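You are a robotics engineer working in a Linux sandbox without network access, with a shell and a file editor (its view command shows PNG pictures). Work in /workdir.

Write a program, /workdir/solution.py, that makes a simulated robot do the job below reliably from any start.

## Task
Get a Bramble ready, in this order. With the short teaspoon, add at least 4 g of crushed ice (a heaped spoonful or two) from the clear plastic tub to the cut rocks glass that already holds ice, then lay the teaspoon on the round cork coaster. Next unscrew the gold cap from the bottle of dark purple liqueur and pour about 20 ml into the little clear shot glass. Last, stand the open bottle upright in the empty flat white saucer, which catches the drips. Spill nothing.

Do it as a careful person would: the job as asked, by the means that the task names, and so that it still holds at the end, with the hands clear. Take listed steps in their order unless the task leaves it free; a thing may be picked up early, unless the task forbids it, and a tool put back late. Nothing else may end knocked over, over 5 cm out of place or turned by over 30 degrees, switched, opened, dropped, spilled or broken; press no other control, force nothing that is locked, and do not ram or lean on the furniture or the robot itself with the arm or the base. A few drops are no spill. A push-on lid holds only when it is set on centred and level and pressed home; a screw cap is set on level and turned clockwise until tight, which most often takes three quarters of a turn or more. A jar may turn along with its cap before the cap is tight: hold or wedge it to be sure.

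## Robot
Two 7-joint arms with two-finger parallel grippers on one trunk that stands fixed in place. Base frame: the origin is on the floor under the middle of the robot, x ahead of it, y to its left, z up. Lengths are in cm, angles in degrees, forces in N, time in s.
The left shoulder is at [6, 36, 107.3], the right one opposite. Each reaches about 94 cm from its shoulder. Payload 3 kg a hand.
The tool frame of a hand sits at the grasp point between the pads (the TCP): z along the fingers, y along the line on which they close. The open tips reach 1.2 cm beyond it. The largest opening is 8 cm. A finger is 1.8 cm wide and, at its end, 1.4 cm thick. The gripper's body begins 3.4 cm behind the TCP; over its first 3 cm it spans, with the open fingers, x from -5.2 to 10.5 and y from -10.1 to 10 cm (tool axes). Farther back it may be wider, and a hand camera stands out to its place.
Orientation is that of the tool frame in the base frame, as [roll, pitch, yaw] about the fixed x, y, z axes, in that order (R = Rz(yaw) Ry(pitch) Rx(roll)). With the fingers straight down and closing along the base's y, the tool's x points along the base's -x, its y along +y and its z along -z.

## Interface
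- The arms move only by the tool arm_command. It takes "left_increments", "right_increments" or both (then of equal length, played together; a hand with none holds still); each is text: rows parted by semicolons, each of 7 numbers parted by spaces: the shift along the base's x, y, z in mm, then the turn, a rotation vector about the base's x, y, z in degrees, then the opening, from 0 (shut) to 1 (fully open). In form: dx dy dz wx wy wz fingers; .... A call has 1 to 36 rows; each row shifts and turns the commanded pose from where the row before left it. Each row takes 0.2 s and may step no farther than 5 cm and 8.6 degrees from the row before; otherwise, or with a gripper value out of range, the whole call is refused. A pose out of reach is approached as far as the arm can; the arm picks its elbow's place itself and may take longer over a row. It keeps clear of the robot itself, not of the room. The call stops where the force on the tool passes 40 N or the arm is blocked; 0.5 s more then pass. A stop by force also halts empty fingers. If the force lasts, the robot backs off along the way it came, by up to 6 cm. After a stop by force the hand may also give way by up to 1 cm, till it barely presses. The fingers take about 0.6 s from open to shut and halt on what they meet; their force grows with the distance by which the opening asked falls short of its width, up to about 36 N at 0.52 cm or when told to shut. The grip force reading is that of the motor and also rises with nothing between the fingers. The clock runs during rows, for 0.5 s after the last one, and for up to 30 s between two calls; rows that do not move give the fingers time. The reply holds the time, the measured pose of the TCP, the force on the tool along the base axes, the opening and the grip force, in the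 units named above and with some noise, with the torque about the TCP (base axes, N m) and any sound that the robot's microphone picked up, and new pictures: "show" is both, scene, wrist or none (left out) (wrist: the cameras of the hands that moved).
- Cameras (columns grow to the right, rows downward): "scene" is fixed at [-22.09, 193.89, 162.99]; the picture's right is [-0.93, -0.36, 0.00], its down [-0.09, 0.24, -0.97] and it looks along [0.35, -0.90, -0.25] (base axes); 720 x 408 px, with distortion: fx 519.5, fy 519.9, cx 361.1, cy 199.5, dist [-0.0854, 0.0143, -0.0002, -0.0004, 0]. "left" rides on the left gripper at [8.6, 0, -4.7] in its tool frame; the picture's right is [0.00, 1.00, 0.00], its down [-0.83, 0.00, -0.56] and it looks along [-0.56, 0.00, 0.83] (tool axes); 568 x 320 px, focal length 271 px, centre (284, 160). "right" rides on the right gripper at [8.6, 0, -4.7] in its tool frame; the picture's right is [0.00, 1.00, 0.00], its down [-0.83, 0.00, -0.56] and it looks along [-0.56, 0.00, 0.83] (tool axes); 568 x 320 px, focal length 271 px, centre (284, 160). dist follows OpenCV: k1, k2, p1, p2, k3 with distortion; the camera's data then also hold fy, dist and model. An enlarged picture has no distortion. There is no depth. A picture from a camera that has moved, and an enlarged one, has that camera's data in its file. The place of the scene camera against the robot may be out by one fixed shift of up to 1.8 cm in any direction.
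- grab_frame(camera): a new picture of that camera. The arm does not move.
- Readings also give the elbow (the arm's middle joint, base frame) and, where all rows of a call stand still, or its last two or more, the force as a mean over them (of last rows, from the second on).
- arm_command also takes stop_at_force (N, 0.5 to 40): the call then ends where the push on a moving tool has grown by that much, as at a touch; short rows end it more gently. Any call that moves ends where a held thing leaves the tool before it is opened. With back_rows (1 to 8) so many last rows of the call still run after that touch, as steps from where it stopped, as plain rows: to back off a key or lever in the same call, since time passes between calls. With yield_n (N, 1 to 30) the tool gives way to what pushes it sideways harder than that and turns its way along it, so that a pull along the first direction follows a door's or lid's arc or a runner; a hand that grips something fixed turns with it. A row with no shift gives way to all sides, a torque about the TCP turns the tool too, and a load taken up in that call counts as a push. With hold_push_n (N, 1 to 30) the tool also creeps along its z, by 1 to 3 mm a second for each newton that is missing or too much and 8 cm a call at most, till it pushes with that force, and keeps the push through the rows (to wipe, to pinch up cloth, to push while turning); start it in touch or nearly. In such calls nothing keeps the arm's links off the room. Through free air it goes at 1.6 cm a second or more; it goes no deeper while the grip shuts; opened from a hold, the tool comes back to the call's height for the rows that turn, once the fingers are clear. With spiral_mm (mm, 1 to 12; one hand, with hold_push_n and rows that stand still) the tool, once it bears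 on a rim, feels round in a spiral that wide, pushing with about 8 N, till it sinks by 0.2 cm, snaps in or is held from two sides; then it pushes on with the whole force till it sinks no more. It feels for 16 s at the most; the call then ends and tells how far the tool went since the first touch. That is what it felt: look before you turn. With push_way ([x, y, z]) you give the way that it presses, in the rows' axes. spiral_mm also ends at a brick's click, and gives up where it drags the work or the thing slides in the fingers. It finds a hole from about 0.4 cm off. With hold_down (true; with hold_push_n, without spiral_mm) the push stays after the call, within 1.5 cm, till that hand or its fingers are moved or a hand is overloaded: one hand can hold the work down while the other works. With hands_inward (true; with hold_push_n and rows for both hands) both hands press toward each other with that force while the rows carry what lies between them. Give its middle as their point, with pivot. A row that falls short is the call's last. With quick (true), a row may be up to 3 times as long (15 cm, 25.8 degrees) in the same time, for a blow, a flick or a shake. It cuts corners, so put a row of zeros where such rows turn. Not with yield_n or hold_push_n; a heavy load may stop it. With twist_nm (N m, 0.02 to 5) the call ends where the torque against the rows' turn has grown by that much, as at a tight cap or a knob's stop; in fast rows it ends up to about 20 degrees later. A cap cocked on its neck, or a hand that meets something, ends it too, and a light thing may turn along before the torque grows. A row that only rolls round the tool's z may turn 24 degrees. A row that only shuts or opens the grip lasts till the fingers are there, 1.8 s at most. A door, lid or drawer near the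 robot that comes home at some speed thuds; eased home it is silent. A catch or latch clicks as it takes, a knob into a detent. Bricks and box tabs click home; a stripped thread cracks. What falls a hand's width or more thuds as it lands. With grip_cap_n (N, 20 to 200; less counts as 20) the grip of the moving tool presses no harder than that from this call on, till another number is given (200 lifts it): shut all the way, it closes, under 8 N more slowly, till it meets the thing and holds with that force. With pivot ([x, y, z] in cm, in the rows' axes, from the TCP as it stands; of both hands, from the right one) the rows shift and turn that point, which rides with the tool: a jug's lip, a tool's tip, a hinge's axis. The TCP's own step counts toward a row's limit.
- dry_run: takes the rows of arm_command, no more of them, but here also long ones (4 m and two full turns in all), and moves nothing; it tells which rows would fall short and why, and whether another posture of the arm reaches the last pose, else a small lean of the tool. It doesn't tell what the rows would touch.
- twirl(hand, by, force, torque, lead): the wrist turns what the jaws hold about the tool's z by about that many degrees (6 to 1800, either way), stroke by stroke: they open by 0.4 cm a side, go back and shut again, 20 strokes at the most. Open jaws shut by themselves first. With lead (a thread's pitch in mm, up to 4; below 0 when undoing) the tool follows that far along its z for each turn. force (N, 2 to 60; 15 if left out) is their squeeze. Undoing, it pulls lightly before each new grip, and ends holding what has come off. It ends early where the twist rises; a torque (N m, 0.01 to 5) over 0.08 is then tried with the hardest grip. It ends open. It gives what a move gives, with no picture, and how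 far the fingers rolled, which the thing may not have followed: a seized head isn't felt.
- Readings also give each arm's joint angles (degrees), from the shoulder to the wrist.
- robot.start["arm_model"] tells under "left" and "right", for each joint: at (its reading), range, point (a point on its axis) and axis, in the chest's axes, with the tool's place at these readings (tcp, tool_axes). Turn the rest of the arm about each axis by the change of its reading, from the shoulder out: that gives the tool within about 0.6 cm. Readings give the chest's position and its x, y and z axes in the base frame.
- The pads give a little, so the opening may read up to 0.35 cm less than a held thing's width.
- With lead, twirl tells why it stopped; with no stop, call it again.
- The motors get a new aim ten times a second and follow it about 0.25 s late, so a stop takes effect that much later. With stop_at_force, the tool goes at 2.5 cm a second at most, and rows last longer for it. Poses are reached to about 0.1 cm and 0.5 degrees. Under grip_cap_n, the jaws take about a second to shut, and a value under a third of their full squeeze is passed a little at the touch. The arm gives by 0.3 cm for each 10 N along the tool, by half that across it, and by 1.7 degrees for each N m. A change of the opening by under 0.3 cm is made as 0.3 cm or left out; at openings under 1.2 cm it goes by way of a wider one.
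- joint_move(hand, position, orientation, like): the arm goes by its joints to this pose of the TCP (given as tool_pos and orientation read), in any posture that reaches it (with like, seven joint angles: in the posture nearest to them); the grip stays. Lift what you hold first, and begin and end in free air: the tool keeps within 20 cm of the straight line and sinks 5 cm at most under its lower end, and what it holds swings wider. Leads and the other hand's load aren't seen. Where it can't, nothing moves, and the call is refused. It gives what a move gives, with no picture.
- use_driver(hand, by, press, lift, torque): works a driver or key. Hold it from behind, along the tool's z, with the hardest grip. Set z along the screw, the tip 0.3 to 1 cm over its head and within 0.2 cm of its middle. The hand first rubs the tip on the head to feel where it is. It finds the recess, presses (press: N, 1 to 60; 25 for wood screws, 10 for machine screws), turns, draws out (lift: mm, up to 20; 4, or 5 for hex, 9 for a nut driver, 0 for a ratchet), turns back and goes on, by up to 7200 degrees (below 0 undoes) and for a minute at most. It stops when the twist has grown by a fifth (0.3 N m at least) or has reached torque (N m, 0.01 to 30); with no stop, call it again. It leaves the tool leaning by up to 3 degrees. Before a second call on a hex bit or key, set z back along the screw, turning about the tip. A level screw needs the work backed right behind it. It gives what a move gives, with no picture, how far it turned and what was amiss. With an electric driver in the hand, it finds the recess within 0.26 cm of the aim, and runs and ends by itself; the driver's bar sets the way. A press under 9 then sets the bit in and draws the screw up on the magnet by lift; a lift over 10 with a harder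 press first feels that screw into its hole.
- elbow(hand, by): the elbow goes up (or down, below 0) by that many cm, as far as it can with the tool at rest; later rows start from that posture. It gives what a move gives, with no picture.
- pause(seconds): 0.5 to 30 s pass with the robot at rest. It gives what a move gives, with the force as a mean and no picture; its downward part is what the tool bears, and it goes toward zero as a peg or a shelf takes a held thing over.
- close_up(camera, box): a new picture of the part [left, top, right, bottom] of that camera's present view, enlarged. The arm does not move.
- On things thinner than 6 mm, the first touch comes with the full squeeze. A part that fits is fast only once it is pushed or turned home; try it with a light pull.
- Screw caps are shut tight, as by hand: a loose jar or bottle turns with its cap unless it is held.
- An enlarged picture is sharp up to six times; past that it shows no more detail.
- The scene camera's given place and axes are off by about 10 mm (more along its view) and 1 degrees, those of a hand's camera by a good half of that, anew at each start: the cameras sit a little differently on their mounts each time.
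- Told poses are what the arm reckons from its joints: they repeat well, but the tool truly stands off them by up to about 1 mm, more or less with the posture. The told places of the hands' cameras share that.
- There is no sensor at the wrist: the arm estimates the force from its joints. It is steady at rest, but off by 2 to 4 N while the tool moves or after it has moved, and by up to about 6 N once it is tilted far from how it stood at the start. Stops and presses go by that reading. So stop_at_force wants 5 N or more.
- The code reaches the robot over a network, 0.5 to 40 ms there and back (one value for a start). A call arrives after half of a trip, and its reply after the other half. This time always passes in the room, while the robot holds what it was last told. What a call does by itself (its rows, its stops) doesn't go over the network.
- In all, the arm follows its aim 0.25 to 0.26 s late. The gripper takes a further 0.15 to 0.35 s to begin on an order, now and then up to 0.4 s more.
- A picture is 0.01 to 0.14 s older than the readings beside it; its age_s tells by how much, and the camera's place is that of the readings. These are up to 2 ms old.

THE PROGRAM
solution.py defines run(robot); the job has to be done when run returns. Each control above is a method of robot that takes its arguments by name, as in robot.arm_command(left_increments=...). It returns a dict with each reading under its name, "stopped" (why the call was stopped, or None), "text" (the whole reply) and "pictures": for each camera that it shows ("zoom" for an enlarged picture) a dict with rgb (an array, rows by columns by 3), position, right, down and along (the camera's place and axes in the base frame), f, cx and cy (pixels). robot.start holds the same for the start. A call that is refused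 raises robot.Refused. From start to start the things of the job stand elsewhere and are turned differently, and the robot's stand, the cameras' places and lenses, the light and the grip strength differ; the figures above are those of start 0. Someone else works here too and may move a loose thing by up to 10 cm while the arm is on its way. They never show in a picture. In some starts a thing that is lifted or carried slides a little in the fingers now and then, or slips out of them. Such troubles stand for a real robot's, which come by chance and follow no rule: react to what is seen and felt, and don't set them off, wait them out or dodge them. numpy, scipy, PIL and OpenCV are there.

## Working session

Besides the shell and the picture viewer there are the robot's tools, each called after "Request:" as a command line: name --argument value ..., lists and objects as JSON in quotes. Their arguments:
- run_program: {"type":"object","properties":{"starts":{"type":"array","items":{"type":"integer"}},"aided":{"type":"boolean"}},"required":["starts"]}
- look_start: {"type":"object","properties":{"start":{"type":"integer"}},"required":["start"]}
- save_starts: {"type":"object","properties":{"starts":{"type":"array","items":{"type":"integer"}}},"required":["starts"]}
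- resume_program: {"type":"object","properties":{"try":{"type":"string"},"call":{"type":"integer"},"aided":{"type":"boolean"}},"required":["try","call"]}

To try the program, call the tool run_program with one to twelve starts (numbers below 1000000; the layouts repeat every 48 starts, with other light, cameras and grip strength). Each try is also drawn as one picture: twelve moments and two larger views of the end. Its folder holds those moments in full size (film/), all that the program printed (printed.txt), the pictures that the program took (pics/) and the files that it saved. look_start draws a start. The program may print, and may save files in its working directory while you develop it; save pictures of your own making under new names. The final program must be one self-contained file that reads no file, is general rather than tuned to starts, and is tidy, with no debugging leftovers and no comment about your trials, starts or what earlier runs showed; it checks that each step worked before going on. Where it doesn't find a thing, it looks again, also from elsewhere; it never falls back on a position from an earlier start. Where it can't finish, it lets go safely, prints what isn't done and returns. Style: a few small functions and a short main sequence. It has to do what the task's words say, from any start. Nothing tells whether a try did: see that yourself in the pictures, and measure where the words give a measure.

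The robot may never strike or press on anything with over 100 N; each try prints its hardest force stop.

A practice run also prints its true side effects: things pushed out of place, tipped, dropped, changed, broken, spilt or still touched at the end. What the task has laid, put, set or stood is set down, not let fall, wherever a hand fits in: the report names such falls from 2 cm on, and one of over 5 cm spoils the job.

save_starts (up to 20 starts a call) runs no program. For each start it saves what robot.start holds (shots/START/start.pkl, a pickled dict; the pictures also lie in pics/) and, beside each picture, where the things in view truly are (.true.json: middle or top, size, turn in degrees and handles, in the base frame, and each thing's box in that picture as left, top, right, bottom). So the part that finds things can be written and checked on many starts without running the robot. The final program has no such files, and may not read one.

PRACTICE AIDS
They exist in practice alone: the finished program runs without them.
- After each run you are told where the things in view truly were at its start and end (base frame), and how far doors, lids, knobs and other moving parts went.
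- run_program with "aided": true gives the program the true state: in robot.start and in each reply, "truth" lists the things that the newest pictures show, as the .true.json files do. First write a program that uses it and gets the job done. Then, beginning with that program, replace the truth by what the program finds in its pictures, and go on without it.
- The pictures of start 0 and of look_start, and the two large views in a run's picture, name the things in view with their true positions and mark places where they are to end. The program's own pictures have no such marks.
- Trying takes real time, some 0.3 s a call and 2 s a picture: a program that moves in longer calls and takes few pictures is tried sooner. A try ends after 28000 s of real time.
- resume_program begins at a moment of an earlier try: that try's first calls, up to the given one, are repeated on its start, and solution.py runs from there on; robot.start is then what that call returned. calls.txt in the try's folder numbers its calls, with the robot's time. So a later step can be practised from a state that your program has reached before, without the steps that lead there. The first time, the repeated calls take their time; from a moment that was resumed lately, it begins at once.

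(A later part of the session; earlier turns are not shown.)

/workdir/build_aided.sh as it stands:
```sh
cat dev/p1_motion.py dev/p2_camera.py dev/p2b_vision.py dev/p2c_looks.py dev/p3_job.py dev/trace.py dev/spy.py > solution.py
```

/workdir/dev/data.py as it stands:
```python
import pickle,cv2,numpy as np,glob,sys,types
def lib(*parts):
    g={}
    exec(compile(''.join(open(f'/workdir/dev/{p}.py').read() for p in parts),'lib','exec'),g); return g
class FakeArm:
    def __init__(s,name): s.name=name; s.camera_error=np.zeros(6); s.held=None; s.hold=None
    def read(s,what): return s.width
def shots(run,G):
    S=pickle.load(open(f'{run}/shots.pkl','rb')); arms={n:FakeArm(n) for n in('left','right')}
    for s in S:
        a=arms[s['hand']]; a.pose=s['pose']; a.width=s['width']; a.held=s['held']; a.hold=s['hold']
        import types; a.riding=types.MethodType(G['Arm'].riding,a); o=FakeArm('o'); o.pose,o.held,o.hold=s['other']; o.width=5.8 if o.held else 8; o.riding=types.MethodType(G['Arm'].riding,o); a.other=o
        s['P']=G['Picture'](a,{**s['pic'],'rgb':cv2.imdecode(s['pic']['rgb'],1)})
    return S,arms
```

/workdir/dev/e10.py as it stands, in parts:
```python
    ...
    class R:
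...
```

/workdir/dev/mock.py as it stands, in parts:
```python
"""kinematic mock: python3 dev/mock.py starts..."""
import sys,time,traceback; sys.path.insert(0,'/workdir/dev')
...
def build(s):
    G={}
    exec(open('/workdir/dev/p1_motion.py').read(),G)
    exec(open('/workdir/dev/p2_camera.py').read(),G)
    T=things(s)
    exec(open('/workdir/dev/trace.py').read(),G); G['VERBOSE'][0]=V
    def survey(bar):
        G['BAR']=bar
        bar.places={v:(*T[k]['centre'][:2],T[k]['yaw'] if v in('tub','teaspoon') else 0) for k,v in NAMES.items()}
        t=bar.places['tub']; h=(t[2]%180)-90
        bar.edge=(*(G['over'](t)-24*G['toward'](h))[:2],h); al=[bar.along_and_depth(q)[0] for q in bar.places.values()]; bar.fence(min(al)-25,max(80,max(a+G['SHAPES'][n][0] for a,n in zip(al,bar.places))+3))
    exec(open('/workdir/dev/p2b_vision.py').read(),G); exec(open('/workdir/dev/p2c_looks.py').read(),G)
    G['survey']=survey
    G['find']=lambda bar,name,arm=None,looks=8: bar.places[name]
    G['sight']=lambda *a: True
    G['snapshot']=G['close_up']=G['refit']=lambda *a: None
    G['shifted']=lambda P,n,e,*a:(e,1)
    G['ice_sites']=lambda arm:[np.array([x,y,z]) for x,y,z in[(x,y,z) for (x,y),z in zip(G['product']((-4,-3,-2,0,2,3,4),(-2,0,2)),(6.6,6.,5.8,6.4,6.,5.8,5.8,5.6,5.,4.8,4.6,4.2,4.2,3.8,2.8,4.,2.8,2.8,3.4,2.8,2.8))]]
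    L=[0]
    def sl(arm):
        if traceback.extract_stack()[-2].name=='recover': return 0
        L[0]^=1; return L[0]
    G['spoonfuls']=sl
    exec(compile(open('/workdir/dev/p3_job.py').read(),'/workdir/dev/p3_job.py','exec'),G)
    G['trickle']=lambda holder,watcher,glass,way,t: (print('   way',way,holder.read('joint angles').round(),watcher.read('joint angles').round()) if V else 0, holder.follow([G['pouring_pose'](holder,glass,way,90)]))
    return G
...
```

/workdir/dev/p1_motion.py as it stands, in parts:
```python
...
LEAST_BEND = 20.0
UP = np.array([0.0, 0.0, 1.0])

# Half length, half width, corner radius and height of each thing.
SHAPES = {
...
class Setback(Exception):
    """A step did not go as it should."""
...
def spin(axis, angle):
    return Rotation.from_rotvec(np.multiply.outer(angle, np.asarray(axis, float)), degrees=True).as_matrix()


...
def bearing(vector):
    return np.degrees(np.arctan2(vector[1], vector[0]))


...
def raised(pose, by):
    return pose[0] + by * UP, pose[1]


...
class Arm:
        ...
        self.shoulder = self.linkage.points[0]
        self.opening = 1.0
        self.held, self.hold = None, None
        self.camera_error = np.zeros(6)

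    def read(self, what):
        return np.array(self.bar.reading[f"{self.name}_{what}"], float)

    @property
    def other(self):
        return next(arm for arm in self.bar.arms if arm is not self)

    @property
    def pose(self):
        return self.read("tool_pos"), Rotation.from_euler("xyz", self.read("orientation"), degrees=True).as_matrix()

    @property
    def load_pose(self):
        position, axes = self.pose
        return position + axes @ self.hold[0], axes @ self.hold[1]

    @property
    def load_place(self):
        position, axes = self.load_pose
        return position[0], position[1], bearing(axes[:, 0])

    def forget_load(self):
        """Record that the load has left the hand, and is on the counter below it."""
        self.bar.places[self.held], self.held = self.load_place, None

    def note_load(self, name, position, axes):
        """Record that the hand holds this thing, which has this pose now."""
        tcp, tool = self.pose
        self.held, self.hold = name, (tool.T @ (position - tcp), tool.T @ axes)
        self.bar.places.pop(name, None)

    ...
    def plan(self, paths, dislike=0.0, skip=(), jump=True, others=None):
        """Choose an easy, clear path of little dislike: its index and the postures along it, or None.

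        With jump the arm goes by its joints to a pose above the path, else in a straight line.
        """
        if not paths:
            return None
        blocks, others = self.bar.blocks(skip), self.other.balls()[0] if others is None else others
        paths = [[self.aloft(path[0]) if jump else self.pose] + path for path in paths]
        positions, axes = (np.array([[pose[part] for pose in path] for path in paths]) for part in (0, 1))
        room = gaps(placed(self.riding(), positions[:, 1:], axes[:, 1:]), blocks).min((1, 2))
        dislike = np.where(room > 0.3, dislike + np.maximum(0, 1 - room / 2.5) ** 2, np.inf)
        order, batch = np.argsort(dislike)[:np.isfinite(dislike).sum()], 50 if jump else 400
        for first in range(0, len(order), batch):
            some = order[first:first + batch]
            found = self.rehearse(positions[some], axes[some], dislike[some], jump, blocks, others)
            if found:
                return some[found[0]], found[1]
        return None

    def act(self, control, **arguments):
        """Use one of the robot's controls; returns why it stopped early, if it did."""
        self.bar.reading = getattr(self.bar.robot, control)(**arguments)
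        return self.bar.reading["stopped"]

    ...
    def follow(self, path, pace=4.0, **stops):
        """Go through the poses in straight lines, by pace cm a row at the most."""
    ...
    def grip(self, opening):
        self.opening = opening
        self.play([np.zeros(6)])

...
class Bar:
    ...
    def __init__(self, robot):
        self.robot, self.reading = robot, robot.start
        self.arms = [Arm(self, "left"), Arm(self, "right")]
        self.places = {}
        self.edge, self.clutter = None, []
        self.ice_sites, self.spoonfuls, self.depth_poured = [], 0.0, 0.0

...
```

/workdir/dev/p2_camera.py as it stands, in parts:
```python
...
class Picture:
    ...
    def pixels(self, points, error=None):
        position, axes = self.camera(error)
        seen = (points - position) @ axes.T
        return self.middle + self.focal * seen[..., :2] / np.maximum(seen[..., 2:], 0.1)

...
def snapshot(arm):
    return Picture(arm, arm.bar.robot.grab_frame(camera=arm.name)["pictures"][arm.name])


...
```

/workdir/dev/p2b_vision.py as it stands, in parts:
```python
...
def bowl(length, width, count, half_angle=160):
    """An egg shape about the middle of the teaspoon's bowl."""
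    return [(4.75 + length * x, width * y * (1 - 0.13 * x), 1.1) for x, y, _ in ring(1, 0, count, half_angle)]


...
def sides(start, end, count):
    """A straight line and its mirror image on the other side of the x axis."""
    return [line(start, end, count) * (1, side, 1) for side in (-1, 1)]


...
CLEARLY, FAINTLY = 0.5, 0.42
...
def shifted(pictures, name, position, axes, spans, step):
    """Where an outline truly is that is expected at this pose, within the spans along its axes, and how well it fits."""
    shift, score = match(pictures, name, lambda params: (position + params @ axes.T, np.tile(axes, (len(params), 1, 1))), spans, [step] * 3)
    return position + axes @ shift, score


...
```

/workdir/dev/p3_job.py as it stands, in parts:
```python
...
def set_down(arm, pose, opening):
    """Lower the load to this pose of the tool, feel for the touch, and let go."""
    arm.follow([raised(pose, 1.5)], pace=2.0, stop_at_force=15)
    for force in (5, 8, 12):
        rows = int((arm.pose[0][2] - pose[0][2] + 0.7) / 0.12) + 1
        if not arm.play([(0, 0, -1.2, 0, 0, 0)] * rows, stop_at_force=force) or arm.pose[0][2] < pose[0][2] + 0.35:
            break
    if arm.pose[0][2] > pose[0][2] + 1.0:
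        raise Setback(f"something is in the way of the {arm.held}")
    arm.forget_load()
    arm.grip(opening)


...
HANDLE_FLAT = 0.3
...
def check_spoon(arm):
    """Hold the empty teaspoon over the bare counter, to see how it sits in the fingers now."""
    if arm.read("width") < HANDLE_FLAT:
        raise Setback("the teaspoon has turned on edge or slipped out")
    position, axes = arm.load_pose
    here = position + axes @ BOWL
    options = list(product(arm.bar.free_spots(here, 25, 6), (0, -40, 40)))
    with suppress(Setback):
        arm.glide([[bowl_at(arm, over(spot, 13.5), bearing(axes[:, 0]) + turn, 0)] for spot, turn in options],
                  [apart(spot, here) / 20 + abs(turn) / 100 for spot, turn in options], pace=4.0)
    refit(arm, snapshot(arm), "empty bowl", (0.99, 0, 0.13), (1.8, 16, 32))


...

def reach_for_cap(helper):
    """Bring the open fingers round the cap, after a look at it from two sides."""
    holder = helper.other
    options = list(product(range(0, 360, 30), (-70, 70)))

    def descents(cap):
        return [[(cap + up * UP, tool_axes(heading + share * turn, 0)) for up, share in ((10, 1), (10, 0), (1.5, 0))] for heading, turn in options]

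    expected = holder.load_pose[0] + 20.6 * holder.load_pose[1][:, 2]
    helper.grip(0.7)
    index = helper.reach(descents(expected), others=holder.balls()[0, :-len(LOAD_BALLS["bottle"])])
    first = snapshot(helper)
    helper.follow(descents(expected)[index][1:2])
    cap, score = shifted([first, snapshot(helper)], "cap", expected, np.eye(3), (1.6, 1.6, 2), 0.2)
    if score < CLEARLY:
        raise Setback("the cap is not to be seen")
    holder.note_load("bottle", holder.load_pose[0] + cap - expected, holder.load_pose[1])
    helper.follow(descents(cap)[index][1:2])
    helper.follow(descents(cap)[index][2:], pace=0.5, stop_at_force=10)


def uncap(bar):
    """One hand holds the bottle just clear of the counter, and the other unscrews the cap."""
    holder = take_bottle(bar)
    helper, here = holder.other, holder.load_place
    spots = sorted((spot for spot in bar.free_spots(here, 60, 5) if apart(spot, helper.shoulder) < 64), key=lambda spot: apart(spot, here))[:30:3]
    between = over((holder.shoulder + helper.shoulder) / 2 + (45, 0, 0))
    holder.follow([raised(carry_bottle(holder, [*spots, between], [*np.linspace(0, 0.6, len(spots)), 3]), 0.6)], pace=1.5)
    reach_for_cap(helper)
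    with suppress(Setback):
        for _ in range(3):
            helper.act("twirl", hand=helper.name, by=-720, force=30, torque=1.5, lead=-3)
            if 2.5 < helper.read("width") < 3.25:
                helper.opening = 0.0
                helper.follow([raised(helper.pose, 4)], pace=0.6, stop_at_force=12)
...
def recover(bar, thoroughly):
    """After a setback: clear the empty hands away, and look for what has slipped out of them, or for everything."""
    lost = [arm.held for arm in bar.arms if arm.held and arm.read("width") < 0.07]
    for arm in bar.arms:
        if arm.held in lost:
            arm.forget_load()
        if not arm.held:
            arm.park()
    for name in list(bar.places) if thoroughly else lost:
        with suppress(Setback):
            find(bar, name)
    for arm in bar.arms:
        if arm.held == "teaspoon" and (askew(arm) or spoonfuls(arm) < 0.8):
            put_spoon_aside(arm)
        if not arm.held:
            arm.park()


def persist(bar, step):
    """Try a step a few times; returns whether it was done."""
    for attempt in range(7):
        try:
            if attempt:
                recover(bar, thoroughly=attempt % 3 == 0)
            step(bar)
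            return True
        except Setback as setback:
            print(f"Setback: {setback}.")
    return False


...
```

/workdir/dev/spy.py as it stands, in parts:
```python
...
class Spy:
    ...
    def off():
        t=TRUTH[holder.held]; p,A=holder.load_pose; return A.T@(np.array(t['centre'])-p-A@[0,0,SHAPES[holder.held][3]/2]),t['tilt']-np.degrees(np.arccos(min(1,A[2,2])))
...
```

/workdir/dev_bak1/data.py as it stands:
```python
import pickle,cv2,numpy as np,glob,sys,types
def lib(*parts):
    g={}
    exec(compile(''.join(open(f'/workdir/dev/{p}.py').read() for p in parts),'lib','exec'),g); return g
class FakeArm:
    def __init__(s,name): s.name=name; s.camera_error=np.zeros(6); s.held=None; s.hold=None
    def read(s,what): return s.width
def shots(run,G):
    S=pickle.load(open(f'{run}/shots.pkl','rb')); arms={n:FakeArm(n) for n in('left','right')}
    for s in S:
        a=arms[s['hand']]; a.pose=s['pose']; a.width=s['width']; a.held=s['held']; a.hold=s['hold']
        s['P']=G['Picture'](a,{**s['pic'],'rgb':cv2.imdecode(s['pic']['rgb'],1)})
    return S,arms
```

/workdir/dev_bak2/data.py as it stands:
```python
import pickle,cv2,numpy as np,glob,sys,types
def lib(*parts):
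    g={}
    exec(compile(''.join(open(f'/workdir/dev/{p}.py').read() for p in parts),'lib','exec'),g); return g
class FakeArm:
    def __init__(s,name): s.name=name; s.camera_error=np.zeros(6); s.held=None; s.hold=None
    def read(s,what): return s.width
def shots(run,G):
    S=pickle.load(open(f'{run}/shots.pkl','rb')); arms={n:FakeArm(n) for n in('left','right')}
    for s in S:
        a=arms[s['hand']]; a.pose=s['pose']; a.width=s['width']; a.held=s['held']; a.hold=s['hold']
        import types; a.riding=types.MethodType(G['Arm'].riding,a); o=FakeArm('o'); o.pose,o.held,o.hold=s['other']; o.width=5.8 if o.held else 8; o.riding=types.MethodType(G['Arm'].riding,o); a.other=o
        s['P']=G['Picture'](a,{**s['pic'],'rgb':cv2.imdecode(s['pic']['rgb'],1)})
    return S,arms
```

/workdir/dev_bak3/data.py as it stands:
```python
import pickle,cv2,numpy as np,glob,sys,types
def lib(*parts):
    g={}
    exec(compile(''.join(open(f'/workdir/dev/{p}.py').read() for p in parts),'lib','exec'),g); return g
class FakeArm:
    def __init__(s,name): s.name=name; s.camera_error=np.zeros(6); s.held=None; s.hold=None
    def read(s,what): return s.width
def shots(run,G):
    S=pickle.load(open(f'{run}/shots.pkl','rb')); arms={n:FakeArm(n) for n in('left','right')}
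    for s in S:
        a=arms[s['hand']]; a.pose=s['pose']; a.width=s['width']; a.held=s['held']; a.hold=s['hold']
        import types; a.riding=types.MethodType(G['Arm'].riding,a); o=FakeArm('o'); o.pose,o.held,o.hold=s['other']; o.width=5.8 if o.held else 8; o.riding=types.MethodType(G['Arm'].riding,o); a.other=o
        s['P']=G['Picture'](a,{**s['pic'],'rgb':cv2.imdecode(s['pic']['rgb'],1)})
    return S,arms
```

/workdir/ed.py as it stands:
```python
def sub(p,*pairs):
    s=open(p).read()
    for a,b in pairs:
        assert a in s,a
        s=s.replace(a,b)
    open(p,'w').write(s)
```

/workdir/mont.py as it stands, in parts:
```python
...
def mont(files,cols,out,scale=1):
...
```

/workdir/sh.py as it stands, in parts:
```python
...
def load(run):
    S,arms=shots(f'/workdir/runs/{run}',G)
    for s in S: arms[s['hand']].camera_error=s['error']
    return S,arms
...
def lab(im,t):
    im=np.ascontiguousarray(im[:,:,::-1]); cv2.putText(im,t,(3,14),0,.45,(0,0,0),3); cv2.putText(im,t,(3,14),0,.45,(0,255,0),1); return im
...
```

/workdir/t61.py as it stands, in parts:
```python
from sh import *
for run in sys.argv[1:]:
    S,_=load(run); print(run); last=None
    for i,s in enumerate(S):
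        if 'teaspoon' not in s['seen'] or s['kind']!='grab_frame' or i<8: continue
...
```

Request:
resume_program --try "020_start1" --call 189 --aided true

```text
start 1: the program ran to its end; ended at 290 s after 8 calls; force stops 0; side effects: liqueur is still touched; picture: runs/022_start1/film.png
truly, at the start (base frame, cm): teaspoon middle [50.2, 23.5, 90.7], turned 144.0 degrees; ice tub middle [67.0, 30.0, 94.3], turned 90.0 degrees; cut rocks glass middle [61.1, 10.9, 94.8], turned 101.0 degrees; spare coaster middle [57.8, 48.7, 90.3], turned 105.0 degrees; blackberry liqueur bottle middle [47.0, -4.4, 101.1], turned -173.0 degrees; shot glass middle [56.1, -4.7, 93.0], turned 146.0 degrees; lemon slice dish middle [57.3, -41.1, 90.9], turned -113.0 degrees; lid middle [47.0, -4.4, 111.6], turned -173.0 degrees
truly, at the end (base frame, cm): teaspoon middle [57.8, 49.2, 91.2], turned -100.0 degrees; ice tub middle [67.0, 30.0, 94.3], turned 90.0 degrees; cut rocks glass middle [61.1, 10.9, 94.8], turned 100.0 degrees; spare coaster middle [57.8, 48.7, 90.3], turned 105.0 degrees; blackberry liqueur bottle middle [50.0, 1.7, 101.8], turned 167.0 degrees; shot glass middle [56.1, -4.7, 93.0], turned 146.0 degrees; lemon slice dish middle [57.3, -41.1, 90.9], turned -113.0 degrees; lid middle [49.0, 22.7, 91.0], turned 145.0 degrees; spirit measure middle [79.5, -12.5, 95.4], turned 90.0 degrees; bar spoon middle [76.6, -29.5, 91.4], turned 91.0 degrees; steel shaker middle [84.5, -22.5, 99.8], turned 90.0 degrees
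cap [-0.02222222 -0.04444444 -1.71111111] 0.6769135793050131
cap [-0.02222222  0.         -1.08888889] 0.6715946515401204
neck [ 0.04444444 -0.17777778 -0.44444444] 0.722793907954775
```

View /workdir/runs/022_start1/neck.png

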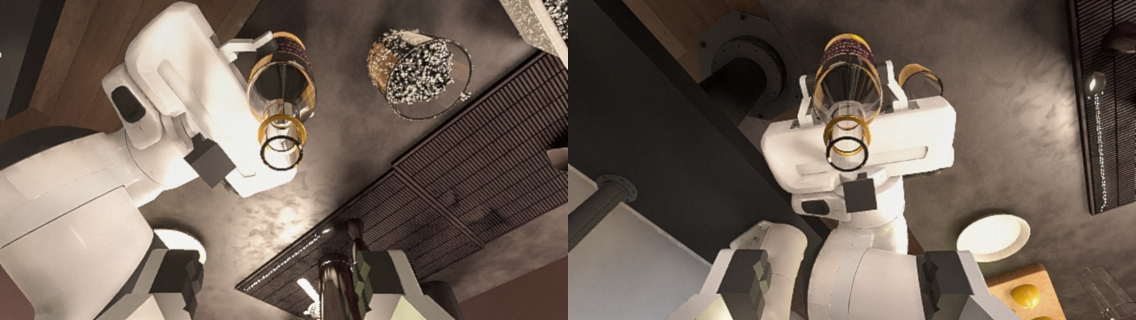

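```bash
cd /workdir && cat > t65.py <<'E'
from sh import *
ims=[]
for run in sorted(r.split('/')[-2] for r in glob.glob('runs/0[12]*/shots.pkl')):
    if run<'018': continue
    S,_=load(run); I=[s for s in S if s['tag']=='reach_for_cap'][:2]
    if len(I)<2: continue
    (p,R),_,hold=I[0]['other']; pos=p+R@hold[0]; P=[s['P'] for s in I]; P[0].arm.camera_error=I[0]['error']
    c,s1=shifted(P,'cap',pos+20.6*UP,np.eye(3),(1.6,1.6,2),.2); n,s2=shifted(P,'neck',pos,np.eye(3),(1.6,1.6,2),.2)
    print(run,'cap',c-pos-20.6*UP,'%.2f'%s1,'neck',n-pos,'%.2f'%s2)
    if len(ims)<2: ims.append(lab(P[1].rgb,run))
mont(ims,2,'v/a.png')
E
python3 t65.py
```

```text
018_start0 cap [-0.07 -0.22  0.11] 0.82 neck [-0.02 -0.16  2.18] 0.46
018_start8 cap [ 0.    0.11 -0.09] 0.89 neck [0.02 0.07 2.02] 0.48
019_start10 cap [ 0.16 -0.07 -0.27] 0.80 neck [0.16 0.07 1.67] 0.44
019_start2 cap [ 0.16  0.   -0.04] 0.87 neck [0.18 0.   2.16] 0.47
019_start5 cap [ 0.07  0.27 -0.13] 0.84 neck [0.02 0.2  1.91] 0.47
019_start8 cap [-0.13  0.18 -0.07] 0.87 neck [-0.04  0.09  1.82] 0.48
019_start9 cap [ 0.04  0.16 -0.02] 0.84 neck [0.2  0.18 1.93] 0.47
020_start1 cap [ 0.04 -0.24 -0.09] 0.80 neck [ 0.   -0.33 -0.16] 0.47
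020_start10 cap [ 0.02 -0.04  0.09] 0.82 neck [-0.04 -0.07  2.18] 0.46
020_start11 cap [ 0.33  0.44 -0.04] 0.86 neck [0.36 0.56 2.09] 0.50
020_start12 cap [0.11 0.13 0.18] 0.81 neck [0.24 0.18 2.16] 0.46
020_start28 cap [-0.02  0.16 -0.09] 0.86 neck [0.   0.24 2.13] 0.49
020_start3 cap [-0.02 -0.53 -0.  ] 0.79 neck [-0.07 -0.56 -0.04] 0.46
020_start6 cap [0.   0.07 0.02] 0.83 neck [ 0.07 -0.04  2.04] 0.49
020_start7 cap [-0.44  0.62  0.11] 0.84 neck [-0.31  0.6   2.07] 0.44
```

```bash
cd /workdir && python3 - <<'E'
from ed import sub
sub('dev/p1_motion.py',
('''        dislike = np.where(room > 0.3, dislike + np.maximum(0, 1 - room / 2.5) ** 2, np.inf)
''','''        dislike = np.where(room > 0.3, dislike + np.maximum(0, 1 - room / 2.5) ** 2, np.inf) + self.bar.variety * RANDOM.random(len(room))
'''),
('''UP = np.array([0.0, 0.0, 1.0])
''','''UP = np.array([0.0, 0.0, 1.0])
RANDOM = np.random.default_rng(0)
'''),
('''        self.places = {}
        self.edge''','''        self.places, self.variety = {}, 0.0
        self.edge'''),
('''    def forget_load(self):''','''    @property
    def lost_load(self):
        return self.held is not None and self.read("width") < 0.07

    def check_grip(self):
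        if self.lost_load:
            raise Setback(f"the {self.held} has slipped out")

    def forget_load(self):'''))
sub('dev/p3_job.py',
('''    arm.follow([raised(pose, 1.5)], pace=2.0, stop_at_force=15)
''','''    arm.check_grip()
    arm.follow([raised(pose, 1.5)], pace=2.0, stop_at_force=15)
'''),
('''    if arm.read("width") < HANDLE_FLAT:
        raise Setback("the teaspoon has turned on edge or slipped out")
''','''    arm.check_grip()
    if arm.read("width") < HANDLE_FLAT:
        raise Setback("the teaspoon has turned on edge")
'''),
('''    """Bring the open fingers round the cap, after a look at it from two sides."""''','''    """Look at the bottle's top from two sides and bring the open fingers round the cap; returns False if it is off."""'''),
('''    first = snapshot(helper)
    helper.follow(descents(expected)[index][1:2])
    cap, score = shifted([first, snapshot(helper)], "cap", expected, np.eye(3), (1.6, 1.6, 2), 0.2)
    if score < CLEARLY:
''','''    pictures = [snapshot(helper)]
    helper.follow(descents(expected)[index][1:2])
    pictures.append(snapshot(helper))
    cap, score = shifted(pictures, "cap", expected, np.eye(3), (1.6, 1.6, 2), 0.2)
    if shifted(pictures, "neck", holder.load_pose[0], np.eye(3), (1.6, 1.6, 1.2), 0.2)[1] > max(score - 0.08, 0.58):
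        return False
    if score < CLEARLY:
'''),
('''    helper.follow(descents(cap)[index][2:], pace=0.5, stop_at_force=10)
''','''    helper.follow(descents(cap)[index][2:], pace=0.5, stop_at_force=10)
    return True


def unscrew(arm):
    with suppress(Setback):
        for _ in range(3):
            arm.act("twirl", hand=arm.name, by=-720, force=30, torque=1.5, lead=-3)
            if 2.5 < arm.read("width") < 3.25:
                arm.opening = 0.0
                arm.follow([raised(arm.pose, 4)], pace=0.6, stop_at_force=12)
                arm.note_load("cap", arm.pose[0] - 1.5 * UP, spin(UP, bearing(arm.pose[1][:, 0])))
                return
    arm.grip(0.7)
    raise Setback("the cap does not come off")
'''),
('''    reach_for_cap(helper)
    with suppress(Setback):
        for _ in range(3):
            helper.act("twirl", hand=helper.name, by=-720, force=30, torque=1.5, lead=-3)
            if 2.5 < helper.read("width") < 3.25:
                helper.opening = 0.0
                helper.follow([raised(helper.pose, 4)], pace=0.6, stop_at_force=12)
                helper.note_load("cap", helper.pose[0] - 1.5 * UP, spin(UP, bearing(helper.pose[1][:, 0])))
                return
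    helper.grip(0.7)
    raise Setback("the cap does not come off")
''','''    if reach_for_cap(helper):
        unscrew(helper)
        helper.check_grip()
'''),
('''if arm.held and arm.read("width") < 0.07]''','''if arm.lost_load]'''),
('''    """Try a step a few times; returns whether it was done."""
    for attempt in range(7):
        try:
''','''    """Try a step a few times, in ever more varied ways; returns whether it was done."""
    for attempt in range(7):
        bar.variety = 0.25 * max(0, attempt - 1)
        try:
'''))
sub('dev/mock.py',("G['shifted']=lambda P,n,e,*a:(e,1)","G['shifted']=lambda P,n,e,*a:(e,n=='cap')"))
E
python3 dev/mock.py 3 8; bash build_aided.sh
```

```text
3 ok 243 cpu 22 []
8 ok 246 cpu 22 ['Setback: the left arm has no clear way.']
```

Request:
run_program --starts '[6,10,11,28,4,13,21,26]' --aided true

```text
start 6: the program ran to its end; ended at 457 s after 417 calls; force stops 0; side effects: none; picture: runs/023_start6/film.png
truly, at the start (base frame, cm): teaspoon middle [49.7, 23.7, 90.7], turned 117.0 degrees; ice tub middle [67.0, 30.0, 94.3], turned 90.0 degrees; cut rocks glass middle [65.2, 7.8, 94.8], turned -54.0 degrees; spare coaster middle [58.7, 49.2, 90.3], turned -10.0 degrees; blackberry liqueur bottle middle [69.4, -28.1, 101.1], turned 163.0 degrees; shot glass middle [54.0, 4.5, 93.0], turned 100.0 degrees; lemon slice dish middle [59.3, -10.2, 90.9], turned 106.0 degrees; lid middle [69.4, -28.1, 111.6], turned 163.0 degrees; stemmed bell jigger middle [88.5, 42.3, 97.3], turned 90.0 degrees; steel shaker middle [84.5, -22.5, 99.8], turned 90.0 degrees; spirit measure middle [79.5, -12.5, 95.4], turned 90.0 degrees; blackberry middle [78.1, 55.1, 92.4], turned -72.0 degrees; bar spoon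 middle [76.6, -29.5, 91.4], turned 91.0 degrees
truly, at the end (base frame, cm): teaspoon middle [58.5, 49.9, 91.2], turned -80.0 degrees; ice tub middle [67.0, 30.0, 94.3], turned 90.0 degrees; cut rocks glass middle [65.2, 7.8, 94.8], turned -54.0 degrees; spare coaster middle [58.7, 49.2, 90.3], turned -10.0 degrees; blackberry liqueur bottle middle [59.5, -10.5, 101.6], turned -155.0 degrees; shot glass middle [54.0, 4.5, 93.0], turned 100.0 degrees; lemon slice dish middle [59.3, -10.2, 90.9], turned 106.0 degrees; lemon half middle [53.0, -70.0, 94.0], turned 140.0 degrees; lemon half middle [59.0, -61.5, 94.0], turned -170.0 degrees; wooden board middle [56.5, -70.0, 91.1], turned 93.0 degrees
truly, parts that move: top bar drawer unit drawer slides from 0 (shut) to 475 (open) mm: 0 at the start, 0 to 0 on the way, 0 at the end
= survey 0-61 cpu 33 roc 0.1 coa 0.2 bot 0.1 sho 0.1 sau 0.1 tub 0.1 tea 0.0 board 86
= add_ice 61-196 cpu 23 ice 2.8-6.4 1.64 0.34 1.51 0.38
= uncap 221-284 cpu 4 cap [ 0.   0.1 -0. ] 0.84
  sight shot glass left False miss 0.1/0 ['0.39', '0.39'] shot 38 t 311.0
= pour 305-431 cpu 19 74.3:0 85.0:2 85.0:4 85.0:4 85.6:5 85.6:8 85.6:10 85.6:12 85.6:14 85.6:16 85.6:17 86.0:19 80.8:17 80.8:18 81.2:17 81.2:17 81.7:17 81.7:17 82.1:17 82.1:17 82.5:17 82.5:17 83.0:18 83.0:17 83.4:17 83.4:17 83.4:17 83.8:18 83.8:17 84.3:17 84.3:17 84.7:17 84.7:17 85.1:17 85.1:17 85.1:17 85.5:17 85.5:17 86.1:18 86.1:22 81.1:24
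Done: the ice is in, and 24 ml are poured.
end 457 real 1523

start 10: the program ran to its end; ended at 895 s after 1048 calls; force stops 0; side effects: none; picture: runs/023_start10/film.png
truly, at the start (base frame, cm): teaspoon middle [59.3, 21.4, 90.7], turned -121.0 degrees; ice tub middle [77.0, 25.0, 94.3], turned 90.0 degrees; cut rocks glass middle [75.9, 6.5, 94.8], turned -127.0 degrees; spare coaster middle [61.7, 39.7, 90.3], turned -66.0 degrees; blackberry liqueur bottle middle [78.9, -35.7, 101.1], turned -19.0 degrees; shot glass middle [70.3, -11.4, 93.0], turned -82.0 degrees; lemon slice dish middle [60.3, -46.3, 90.9], turned 109.0 degrees; lid middle [78.9, -35.7, 111.6], turned -19.0 degrees
truly, at the end (base frame, cm): teaspoon middle [61.7, 40.5, 91.2], turned -79.0 degrees; ice tub middle [77.0, 25.0, 94.3], turned 90.0 degrees; cut rocks glass middle [75.9, 6.5, 94.8], turned -127.0 degrees; spare coaster middle [61.9, 39.8, 90.3], turned -66.0 degrees; blackberry liqueur bottle middle [60.7, -46.1, 101.6], turned -19.0 degrees; shot glass middle [70.3, -11.4, 93.0], turned -82.0 degrees; lemon slice dish middle [60.3, -46.3, 90.9], turned 109.0 degrees
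truly, parts that move: top bar drawer unit drawer slides from 0 (shut) to 475 (open) mm: 0 at the start, 0 to 0 on the way, 0 at the end; second bar drawer unit drawer slides from 0 (shut) to 475 (open) mm: 0 at the start, 0 to 0 on the way, 0 at the end
= survey 0-61 cpu 34 roc 0.1 coa 0.2 bot 0.1 sho 0.2 sau 0.1 tub 0.2 tea 0.1 board 85
= add_ice 61-200 cpu 22 ice 2.8-6.6 1.35 0.30 1.45 0.68
= uncap 226-296 cpu 4 cap [-0.2 -0.2  0.2] 0.83
  refit neck True roll 0 off [ 0.1 -0.1 -0.3] -0 -> [-0.2  0.1 -2.6] -10 w 5.92 shot 40
Setback: the level in the shot glass does not rise.
  refit neck False roll 0 off [-0.2  0.1 -2.6] -11 -> [-0.2  0.1 -2.6] -11 w 5.92 shot 125
Setback: the level in the shot glass does not rise.
  refit neck False roll 0 off [-0.2  0.1 -2.6] -11 -> [-0.2  0.1 -2.6] -11 w 5.92 shot 187
Setback: the level in the shot glass does not rise.
  sight teaspoon left True miss 0.8/1 ['0.46', '0.46'] shot 294 t 727.9
  refit neck True roll 0 off [-0.2  0.1 -2.6] -11 -> [ 0.2 -0.1 -0.1] -1 w 5.92 shot 298
= pour 318-863 cpu 106 73.7:0 87.3:3 87.3:4 87.8:5 87.8:8 87.8:11 87.8:13 87.8:14 87.8:16 87.8:17 88.2:18 88.2:19 83.3:17 83.3:19 78.3:19
  sight bottle right True miss 1.3/0 ['0.57', '0.57'] shot 384 t 882.0
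Done: the ice is in, and 19 ml are poured.
end 895 real 2333

start 11: the program ran to its end; ended at 676 s after 496 calls; force stops 0; side effects: none; picture: runs/023_start11/film.png
truly, at the start (base frame, cm): teaspoon middle [53.0, 10.8, 90.7], turned 109.0 degrees; ice tub middle [72.0, 20.0, 94.3], turned 90.0 degrees; cut rocks glass middle [68.2, -4.4, 94.8], turned 164.0 degrees; spare coaster middle [59.9, 36.7, 90.3], turned 90.0 degrees; blackberry liqueur bottle middle [70.3, -19.1, 101.1], turned 57.0 degrees; shot glass middle [57.6, -12.5, 93.0], turned 145.0 degrees; lemon slice dish middle [64.1, -35.6, 90.9], turned -118.0 degrees; lid middle [70.3, -19.1, 111.6], turned 57.0 degrees
truly, at the end (base frame, cm): teaspoon middle [73.3, 45.0, 90.7], turned -61.0 degrees; ice tub middle [72.0, 20.0, 94.3], turned 90.0 degrees; cut rocks glass middle [68.2, -4.4, 94.8], turned 164.0 degrees; spare coaster middle [59.9, 36.7, 90.3], turned 90.0 degrees; blackberry liqueur bottle middle [70.3, -19.1, 101.1], turned 57.0 degrees; shot glass middle [57.6, -12.5, 93.0], turned 145.0 degrees; lemon slice dish middle [64.1, -35.6, 90.9], turned -118.0 degrees
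truly, parts that move: cat's switch slides from 0 (shut) to 8 (open) mm: 0 at the start, 0 to 0 on the way, 0 at the end
  sight teaspoon left True miss 1.4/4 ['0.05', '0.51'] shot 8 t 61.4
= survey 0-61 cpu 33 roc 0.1 coa 0.2 bot 0.1 sho 0.0 sau 0.1 tub 0.2 tea 1.4 board 84
  refit empty bowl True roll 23 off [-0.3  0.  -0.2] 8 -> [-0.4  0.1  0.2] -21 w 0.62 shot 22
Setback: the teaspoon sits askew in the fingers.
  refit empty bowl True roll 20 off [-0.  -0.   0.1] 2 -> [-0.2  0.   0.2] -18 w 0.62 shot 28
Setback: the teaspoon sits askew in the fingers.
  refit empty bowl True roll 18 off [-0.  -0.1  0. ] 13 -> [ 0.   0.1 -0. ] -5 w 0.59 shot 34
Setback: the teaspoon sits askew in the fingers.
  refit empty bowl True roll 36 off [-0.1 -0.2  0.1] 13 -> [0.1 0.1 0.1] -23 w 0.56 shot 47
Setback: the teaspoon sits askew in the fingers.
  refit empty bowl True roll 16 off [ 0.1 -0.1  0.1] 18 -> [-0.1 -0.1  0. ] 2 w 0.59 shot 54
Setback: the teaspoon has turned on edge.
  refit empty bowl True roll 18 off [0.  0.  0.1] 14 -> [-0.  0.  0.] -5 w 0.56 shot 66
Setback: the teaspoon sits askew in the fingers.
  sight tub right True miss 0.8/2 ['0.65'] shot 72 t 582.4
  refit empty bowl True roll 19 off [-0.  0. -0.] 13 -> [-0.   0.1 -0.1] -6 w 0.59 shot 78
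Setback: the teaspoon sits askew in the fingers.
= add_ice 61-646 cpu 114 ice 3.0-6.8 1.42 0.48 ice 3.0-5.6 ice 2.8-5.6 ice 2.6-5.4 ice 2.6-5.4 1.75 1.65 ice 2.8-5.0 ice 2.6-5.0
Not done: adding the ice, laying the teaspoon on the coaster, unscrewing the cap, putting the cap down, pouring the liqueur, standing the bottle in the saucer.
end 676 real 1457

start 28: the program ran to its end; ended at 502 s after 453 calls; force stops 0; side effects: none; picture: runs/023_start28/film.png
truly, at the start (base frame, cm): teaspoon middle [54.4, 19.9, 90.7], turned -174.0 degrees; ice tub middle [72.0, 25.0, 94.3], turned 90.0 degrees; cut rocks glass middle [71.9, 8.7, 94.8], turned -6.0 degrees; spare coaster middle [55.1, 39.5, 90.3], turned -136.0 degrees; blackberry liqueur bottle middle [51.7, -0.2, 101.1], turned -74.0 degrees; shot glass middle [66.0, -4.6, 93.0], turned -16.0 degrees; lemon slice dish middle [62.5, -38.2, 90.9], turned -128.0 degrees; lid middle [51.7, -0.2, 111.6], turned -74.0 degrees
truly, at the end (base frame, cm): teaspoon middle [55.0, 40.2, 91.2], turned -80.0 degrees; ice tub middle [72.0, 25.0, 94.3], turned 90.0 degrees; cut rocks glass middle [71.9, 8.7, 94.8], turned -6.0 degrees; spare coaster middle [55.1, 39.5, 90.3], turned -136.0 degrees; blackberry liqueur bottle middle [62.3, -38.2, 101.6], turned -120.0 degrees; shot glass middle [66.0, -4.6, 93.0], turned -16.0 degrees; lemon slice dish middle [62.5, -38.2, 90.9], turned -128.0 degrees; lemon half middle [58.0, -75.0, 94.0], turned 140.0 degrees
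truly, parts that move: cat's switch slides from 0 (shut) to 8 (open) mm: 0 at the start, 0 to 0 on the way, 0 at the end
= survey 0-62 cpu 35 roc 0.0 coa 0.2 bot 0.1 sho 0.0 sau 0.1 tub 0.2 tea 0.2 board 84
  sight tub left False miss 0.3/1 ['0.48', '0.41'] shot 16 t 101.2
  sight tub left False miss 0.3/1 ['0.48', '0.40'] shot 19 t 120.3
  sight tub left False miss 0.1/0 ['0.42', '0.31'] shot 25 t 151.9
  sight tub left False miss 0.1/0 ['0.48', '0.35'] shot 28 t 171.5
  refit empty bowl True roll 1 off [-1.4 -0.  -0.3] 10 -> [-0.   0.  -0.2] 0 w 0.49 shot 32
  sight tub left False miss 0.1/0 ['0.48', '0.32'] shot 34 t 204.3
  sight tub left False miss 0.2/0 ['0.39', '0.26'] shot 37 t 223.5
= add_ice 62-248 cpu 27 ice 2.6-6.4 1.17 0.56 1.53 0.72 1.38 0.32
= uncap 272-329 cpu 5 cap [ 0.   0.  -0.1] 0.84
= pour 351-470 cpu 20 73.8:0 86.9:3 86.9:5 86.9:5 87.2:5 87.4:6 87.8:8 87.8:11 87.8:14 87.8:17 82.6:18
  sight bottle right True miss 1.3/0 ['0.62', '0.62'] shot 133 t 489.0
Done: the ice is in, and 18 ml are poured.
end 502 real 1552

start 4: the program ran to its end; ended at 428 s after 326 calls; force stops 0; side effects: none; picture: runs/023_start4/film.png
truly, at the start (base frame, cm): teaspoon middle [58.5, 17.9, 90.7], turned -95.0 degrees; ice tub middle [72.0, 25.0, 94.3], turned 90.0 degrees; cut rocks glass middle [67.4, 2.0, 94.8], turned 37.0 degrees; spare coaster middle [57.5, 39.7, 90.3], turned 163.0 degrees; blackberry liqueur bottle middle [73.2, -19.6, 101.1], turned 167.0 degrees; shot glass middle [60.5, -12.5, 93.0], turned -45.0 degrees; lemon slice dish middle [54.4, -40.3, 90.9], turned 92.0 degrees; lid middle [73.2, -19.6, 111.6], turned 167.0 degrees; steel shaker middle [89.5, -27.5, 99.8], turned 90.0 degrees; bar spoon middle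 [81.6, -34.5, 91.4], turned 91.0 degrees; spirit measure middle [84.5, -17.5, 95.4], turned 90.0 degrees
truly, at the end (base frame, cm): teaspoon middle [56.9, 40.1, 91.2], turned -80.0 degrees; ice tub middle [72.0, 25.0, 94.3], turned 90.0 degrees; cut rocks glass middle [67.4, 2.0, 94.8], turned 37.0 degrees; spare coaster middle [57.0, 39.6, 90.3], turned 163.0 degrees; blackberry liqueur bottle middle [54.3, -40.2, 101.6], turned 152.0 degrees; shot glass middle [60.5, -12.5, 93.0], turned -45.0 degrees; lemon slice dish middle [54.4, -40.3, 90.9], turned 92.0 degrees; lemon half middle [58.0, -75.0, 94.0], turned 140.0 degrees
= survey 0-62 cpu 34 roc 0.1 coa 0.3 bot 0.1 sho 0.1 sau 0.1 tub 0.2 tea 0.3 board 85
= add_ice 62-200 cpu 22 ice 3.0-6.6 1.54 0.33 1.51 0.37
= uncap 225-285 cpu 3 cap [-0.   0.1  0.1] 0.85
= pour 308-397 cpu 14 74.2:0 85.7:3 85.7:5 86.1:6 86.1:6 86.1:10 86.1:14 86.1:16 86.1:17 86.7:18 81.5:19
Done: the ice is in, and 19 ml are poured.
end 428 real 1253

start 13: the program ran to its end; ended at 393 s after 346 calls; force stops 0; side effects: none; picture: runs/023_start13/film.png
truly, at the start (base frame, cm): teaspoon middle [51.3, 24.0, 90.7], turned -86.0 degrees; ice tub middle [72.0, 30.0, 94.3], turned 90.0 degrees; cut rocks glass middle [66.0, 14.2, 94.8], turned -177.0 degrees; spare coaster middle [54.2, 38.7, 90.3], turned -164.0 degrees; blackberry liqueur bottle middle [68.0, -10.6, 101.1], turned 23.0 degrees; shot glass middle [56.3, 7.8, 93.0], turned 65.0 degrees; lemon slice dish middle [58.6, -38.8, 90.9], turned 173.0 degrees; lid middle [68.0, -10.6, 111.6], turned 23.0 degrees
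truly, at the end (base frame, cm): teaspoon middle [54.3, 39.2, 91.2], turned -100.0 degrees; ice tub middle [72.0, 30.0, 94.3], turned 90.0 degrees; cut rocks glass middle [66.0, 14.2, 94.8], turned -178.0 degrees; spare coaster middle [54.2, 38.7, 90.3], turned -164.0 degrees; blackberry liqueur bottle middle [59.0, -38.6, 101.6], turned -35.0 degrees; shot glass middle [56.3, 7.8, 93.0], turned 65.0 degrees; lemon slice dish middle [58.6, -38.8, 90.9], turned 173.0 degrees; lemon half middle [58.0, -70.0, 94.0], turned 140.0 degrees
truly, parts that move: top bar drawer unit drawer slides from 0 (shut) to 475 (open) mm: 0 at the start, 0 to 0 on the way, 0 at the end
= survey 0-61 cpu 34 roc 0.3 coa 0.1 bot 0.1 sho 0.0 sau 0.2 tub 0.1 tea 0.1 board 85
= add_ice 61-156 cpu 15 ice 2.8-6.4 1.45 0.46 1.52 0.68
= uncap 178-236 cpu 4 cap [ 0.1  0.1 -0.1] 0.84
= pour 258-359 cpu 14 85.6:0 86.0:4 86.0:4 86.0:5 86.5:5 86.5:8 86.5:12 86.5:14 86.5:18 81.8:17 81.8:17 81.8:17 82.2:17 82.2:17 82.6:17 82.6:17 83.0:17 83.0:17 83.4:17 83.4:18 83.8:17 83.8:17 84.2:17 84.2:17 84.6:17 84.6:17 85.0:18 85.0:17 85.4:17 85.4:18 85.8:18 85.8:17 86.2:17 86.2:18 86.6:18 86.6:22 82.1:20
  sight bottle right True miss 1.0/0 ['0.64'] shot 102 t 380.6
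Done: the ice is in, and 20 ml are poured.
end 393 real 1301

start 21: the program ran to its end; ended at 383 s after 295 calls; force stops 0; side effects: none; picture: runs/023_start21/film.png
truly, at the start (base frame, cm): teaspoon middle [48.4, 17.1, 90.7], turned -75.0 degrees; ice tub middle [65.8, 21.2, 94.3], turned -91.0 degrees; cut rocks glass middle [68.0, 6.3, 94.8], turned -174.0 degrees; spare coaster middle [51.4, 40.0, 90.3], turned -36.0 degrees; blackberry liqueur bottle middle [66.9, -17.2, 101.1], turned 111.0 degrees; shot glass middle [60.8, -5.4, 93.0], turned 25.0 degrees; lemon slice dish middle [51.6, -39.7, 90.9], turned -64.0 degrees; lid middle [66.9, -17.2, 111.6], turned 111.0 degrees; spirit measure middle [79.5, -17.5, 95.4], turned 90.0 degrees
truly, at the end (base frame, cm): teaspoon middle [52.2, 39.4, 91.2], turned 99.0 degrees; ice tub middle [65.8, 21.2, 94.3], turned -91.0 degrees; cut rocks glass middle [68.0, 6.3, 94.8], turned -174.0 degrees; spare coaster middle [52.0, 40.2, 90.3], turned -37.0 degrees; blackberry liqueur bottle middle [51.8, -39.5, 101.6], turned 82.0 degrees; shot glass middle [60.8, -5.4, 93.0], turned 25.0 degrees; lemon slice dish middle [51.6, -39.7, 90.9], turned -64.0 degrees; lemon half middle [53.0, -75.0, 94.0], turned 140.0 degrees; lemon half middle [59.0, -66.5, 94.0], turned -170.0 degrees
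truly, parts that move: top bar drawer unit drawer slides from 0 (shut) to 475 (open) mm: 0 at the start, 0 to 0 on the way, 0 at the end
= survey 0-63 cpu 34 roc 0.3 coa 0.3 bot 0.4 sho 0.2 sau 0.1 tub 0.1 tea 0.3 board 81
= add_ice 63-161 cpu 15 ice 2.8-6.6 1.50 0.37 1.53 0.34
= uncap 187-248 cpu 4 cap [0.  0.1 0.1] 0.78
= pour 272-352 cpu 14 86.3:0 86.7:3 86.7:5 86.7:9 86.7:10 86.7:11 87.3:13 87.3:16 87.3:20 82.2:20
  sight bottle right True miss 1.1/0 ['0.58', '0.58'] shot 77 t 371.0
Done: the ice is in, and 20 ml are poured.
end 383 real 1147

start 26: the program ran to its end; ended at 495 s after 374 calls; force stops 0; side effects: none; picture: runs/023_start26/film.png
truly, at the start (base frame, cm): teaspoon middle [57.1, 19.9, 90.7], turned 122.0 degrees; ice tub middle [72.0, 25.0, 94.3], turned 90.0 degrees; cut rocks glass middle [68.0, 7.9, 94.8], turned 7.0 degrees; spare coaster middle [57.0, 43.8, 90.3], turned -33.0 degrees; blackberry liqueur bottle middle [67.5, -12.5, 101.1], turned 168.0 degrees; shot glass middle [58.4, 3.0, 93.0], turned 11.0 degrees; lemon slice dish middle [61.1, -31.0, 90.9], turned -21.0 degrees; lid middle [67.5, -12.5, 111.6], turned 168.0 degrees
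truly, at the end (base frame, cm): teaspoon middle [56.6, 44.5, 91.2], turned -79.0 degrees; ice tub middle [72.0, 25.0, 94.3], turned 90.0 degrees; cut rocks glass middle [68.0, 7.9, 94.8], turned 7.0 degrees; spare coaster middle [56.7, 43.8, 90.3], turned -33.0 degrees; blackberry liqueur bottle middle [61.1, -30.9, 101.6], turned -163.0 degrees; shot glass middle [58.4, 3.0, 93.0], turned 11.0 degrees; lemon slice dish middle [61.1, -31.0, 90.9], turned -21.0 degrees; lid middle [54.0, 56.4, 91.0], turned 171.0 degrees; lemon half middle [58.0, -75.0, 94.0], turned 140.0 degrees
= survey 0-61 cpu 33 roc 0.1 coa 0.1 bot 0.2 sho 0.1 sau 0.0 tub 0.1 tea 0.8 board 86
  sight teaspoon left True miss 1.9/4 ['0.38', '0.38'] shot 12 t 78.7
  sight teaspoon left True miss 1.6/0 ['0.48', '0.46'] shot 13 t 81.7
  ** MOVED teaspoon [57.1 19.9 90.7] -> [59.6 16.1 90.7] yaw 122.0 127.0 tilt 0 t 86.6 88.1
Setback: the fingers missed the teaspoon.
  sight teaspoon left True miss 2.0/0 ['0.48', '0.48'] shot 18 t 124.3
  sight teaspoon left True miss 1.7/0 ['0.56', '0.56'] shot 19 t 130.1
= add_ice 61-264 cpu 36 ice 2.8-6.6 ice 2.8-6.6 1.37 0.31 1.25 0.34
= uncap 289-361 cpu 4 cap [ 0.1  0.  -0.1] 0.80
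= pour 382-464 cpu 12 86.5:0 86.5:4 86.5:7 86.5:10 86.5:11 86.5:13 86.5:14 87.2:16 87.1:17 87.1:21 82.6:21
Done: the ice is in, and 21 ml are poured.
end 495 real 1397
```

```bash
cd /workdir && python3 t61.py 023_start11 | cut -c1-150; cat > t66.py <<'E'
from sh import *
import re
ims=[]
for run in sys.argv[1:]:
    S,_=load(run)
    for i,s in enumerate(S):
        if s['tag']!='check_spoon': continue
        P=s['P']; P.arm.camera_error=s['error']; (p,R)=s['pose']; hold=S[i+1]['hold'] if S[i+1]['held'] else s['hold']; t=s['truth']['teaspoon']
        pos,ax=p+R@hold[0],R@hold[1]; im=cv2.resize(P.rgb,None,fx=1.5,fy=1.5,interpolation=cv2.INTER_CUBIC)
        for u,v in P.pixels(pos+np.array(bowl(2.23,1.405,24))@ax.T): cv2.circle(im,(int((u+.5)*1.5),int((v+.5)*1.5)),1,(255,0,0),-1)
        ims.append(lab(im[:,320:530],f'{run[4:]} {i} t{t["tilt"]} r{np.degrees(np.arccos(abs(hold[1][1,1]))):.0f}'))
mont(ims,8,'v/a.png')
E
python3 t66.py 023_start11
```

```text
023_start11
   8 find t 61 [53.  10.8 90.7] yaw 109.0 tilt 0 w 8.01 
   13 approach t 82 [53.  10.8 90.7] yaw 109.0 tilt 0 w 4.79 hold along -1.8 turn 3 lean 36
   15 approach t 94 [53.  10.8 90.7] yaw 109.0 tilt 0 w 4.79 hold along -1.8 turn 4 lean 36
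   16 check_spo t 104 [ 57.4  11.8 103.1] yaw 110.0 tilt 0 w 0.62 
   17 approach t 112 [ 74.   24.4 108.2] yaw -89.0 tilt 14 w 0.62 
   18 approach t 115 [ 73.9  23.5 105.6] yaw -89.0 tilt 44 w 0.62 
   19 approach t 128 [ 71.    0.6 102.8] yaw -120.0 tilt 7 w 0.62 
   21 spoonfuls t 138 [ 70.9   0.8 102.8] yaw -120.0 tilt 8 w 0.62 
   22 check_spo t 140 [ 61.5   4.7 102.8] yaw -120.0 tilt 8 w 0.62 
   23 find t 179 [55.6  9.8 90.7] yaw 103.0 tilt 0 w 3.02 
   27 approach t 194 [55.6  9.8 90.7] yaw 103.0 tilt 0 w 4.82 hold along -2.4 turn 2 lean 36
   28 check_spo t 202 [ 56.9  10.7 103. ] yaw 103.0 tilt 2 w 0.62 
   29 find t 238 [54.7 10.7 90.7] yaw 79.0 tilt 13 w 3.02 
   33 approach t 251 [54.7 10.7 90.7] yaw 79.0 tilt 13 w 4.82 hold along -2.2 turn 1 lean 36
   34 check_spo t 260 [ 55.1  11.7 103. ] yaw 77.0 tilt 13 w 0.59 
   35 find t 268 [ 55.1  11.7 103. ] yaw 77.0 tilt 14 w 8.01 
   40 find t 305 [ 55.1  11.6 103.1] yaw 76.0 tilt 15 w 8.01 
   41 find t 342 [55.8 11.3 90.7] yaw 48.0 tilt 13 w 3.05 
   46 approach t 364 [55.8 11.3 90.7] yaw 48.0 tilt 13 w 4.84 hold along -2.4 turn 1 lean 36
   47 check_spo t 372 [ 55.9  12.3 103. ] yaw 48.0 tilt 13 w 0.56 
   48 find t 413 [56.  14.3 90.7] yaw 48.0 tilt 18 w 2.97 
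   53 approach t 433 [56.  14.3 90.7] yaw 48.0 tilt 18 w 4.76 hold along -2.4 turn -3 lean 36
   54 check_spo t 442 [ 52.7  12.4 103. ] yaw 48.0 tilt 18 w 0.59 
   55 approach t 451 [ 70.2  25.1 108.2] yaw -90.0 tilt 13 w 0.56 
   56 approach t 453 [ 70.   24.5 105.5] yaw -90.0 tilt 42 w 0.56 
   57 approach t 468 [ 68.8   1.1 102.6] yaw -83.0 tilt 77 w 0.14 
   59 spoonfuls t 478 [ 68.8   1.  102.4] yaw -84.0 tilt 79 w 0.14 
   60 find t 517 [53.6 21.9 90.7] yaw -80.0 tilt 13 w 2.52 
   65 approach t 535 [53.6 21.9 90.7] yaw -80.0 tilt 13 w 4.82 hold along -1.5 turn 2 lean 36
   66 check_spo t 544 [ 54.9  19.8 103.1] yaw -80.0 tilt 14 w 0.56 
   67 find t 552 [ 54.9  19.8 103.1] yaw -81.0 tilt 14 w 8.01 
   69 find t 566 [ 54.9  19.8 103.2] yaw -81.0 tilt 14 w 8.01 
   70 find t 570 [ 54.9  19.8 103.1] yaw -81.0 tilt 14 w 8.01 
   72 find t 582 [ 54.9  19.8 103.1] yaw -81.0 tilt 15 w 8.01 
   73 find t 620 [70.4 44.  90.7] yaw -81.0 tilt 13 w 2.94 
   77 approach t 636 [70.4 44.  90.7] yaw -81.0 tilt 13 w 4.84 hold along -2.4 turn 2 lean 25
   78 check_spo t 646 [ 69.7  44.8 102.9] yaw -80.0 tilt 13 w 0.59 Traceback (most recent call last):
  File "/workdir/t66.py", line 8, in <module>
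    P=s['P']; P.arm.camera_error=s['error']; (p,R)=s['pose']; hold=S[i+1]['hold'] if S[i+1]['held'] else s['hold']; t=s['truth']['teaspoon']
                                                                                     ~^^^^^
IndexError: list index out of range
```

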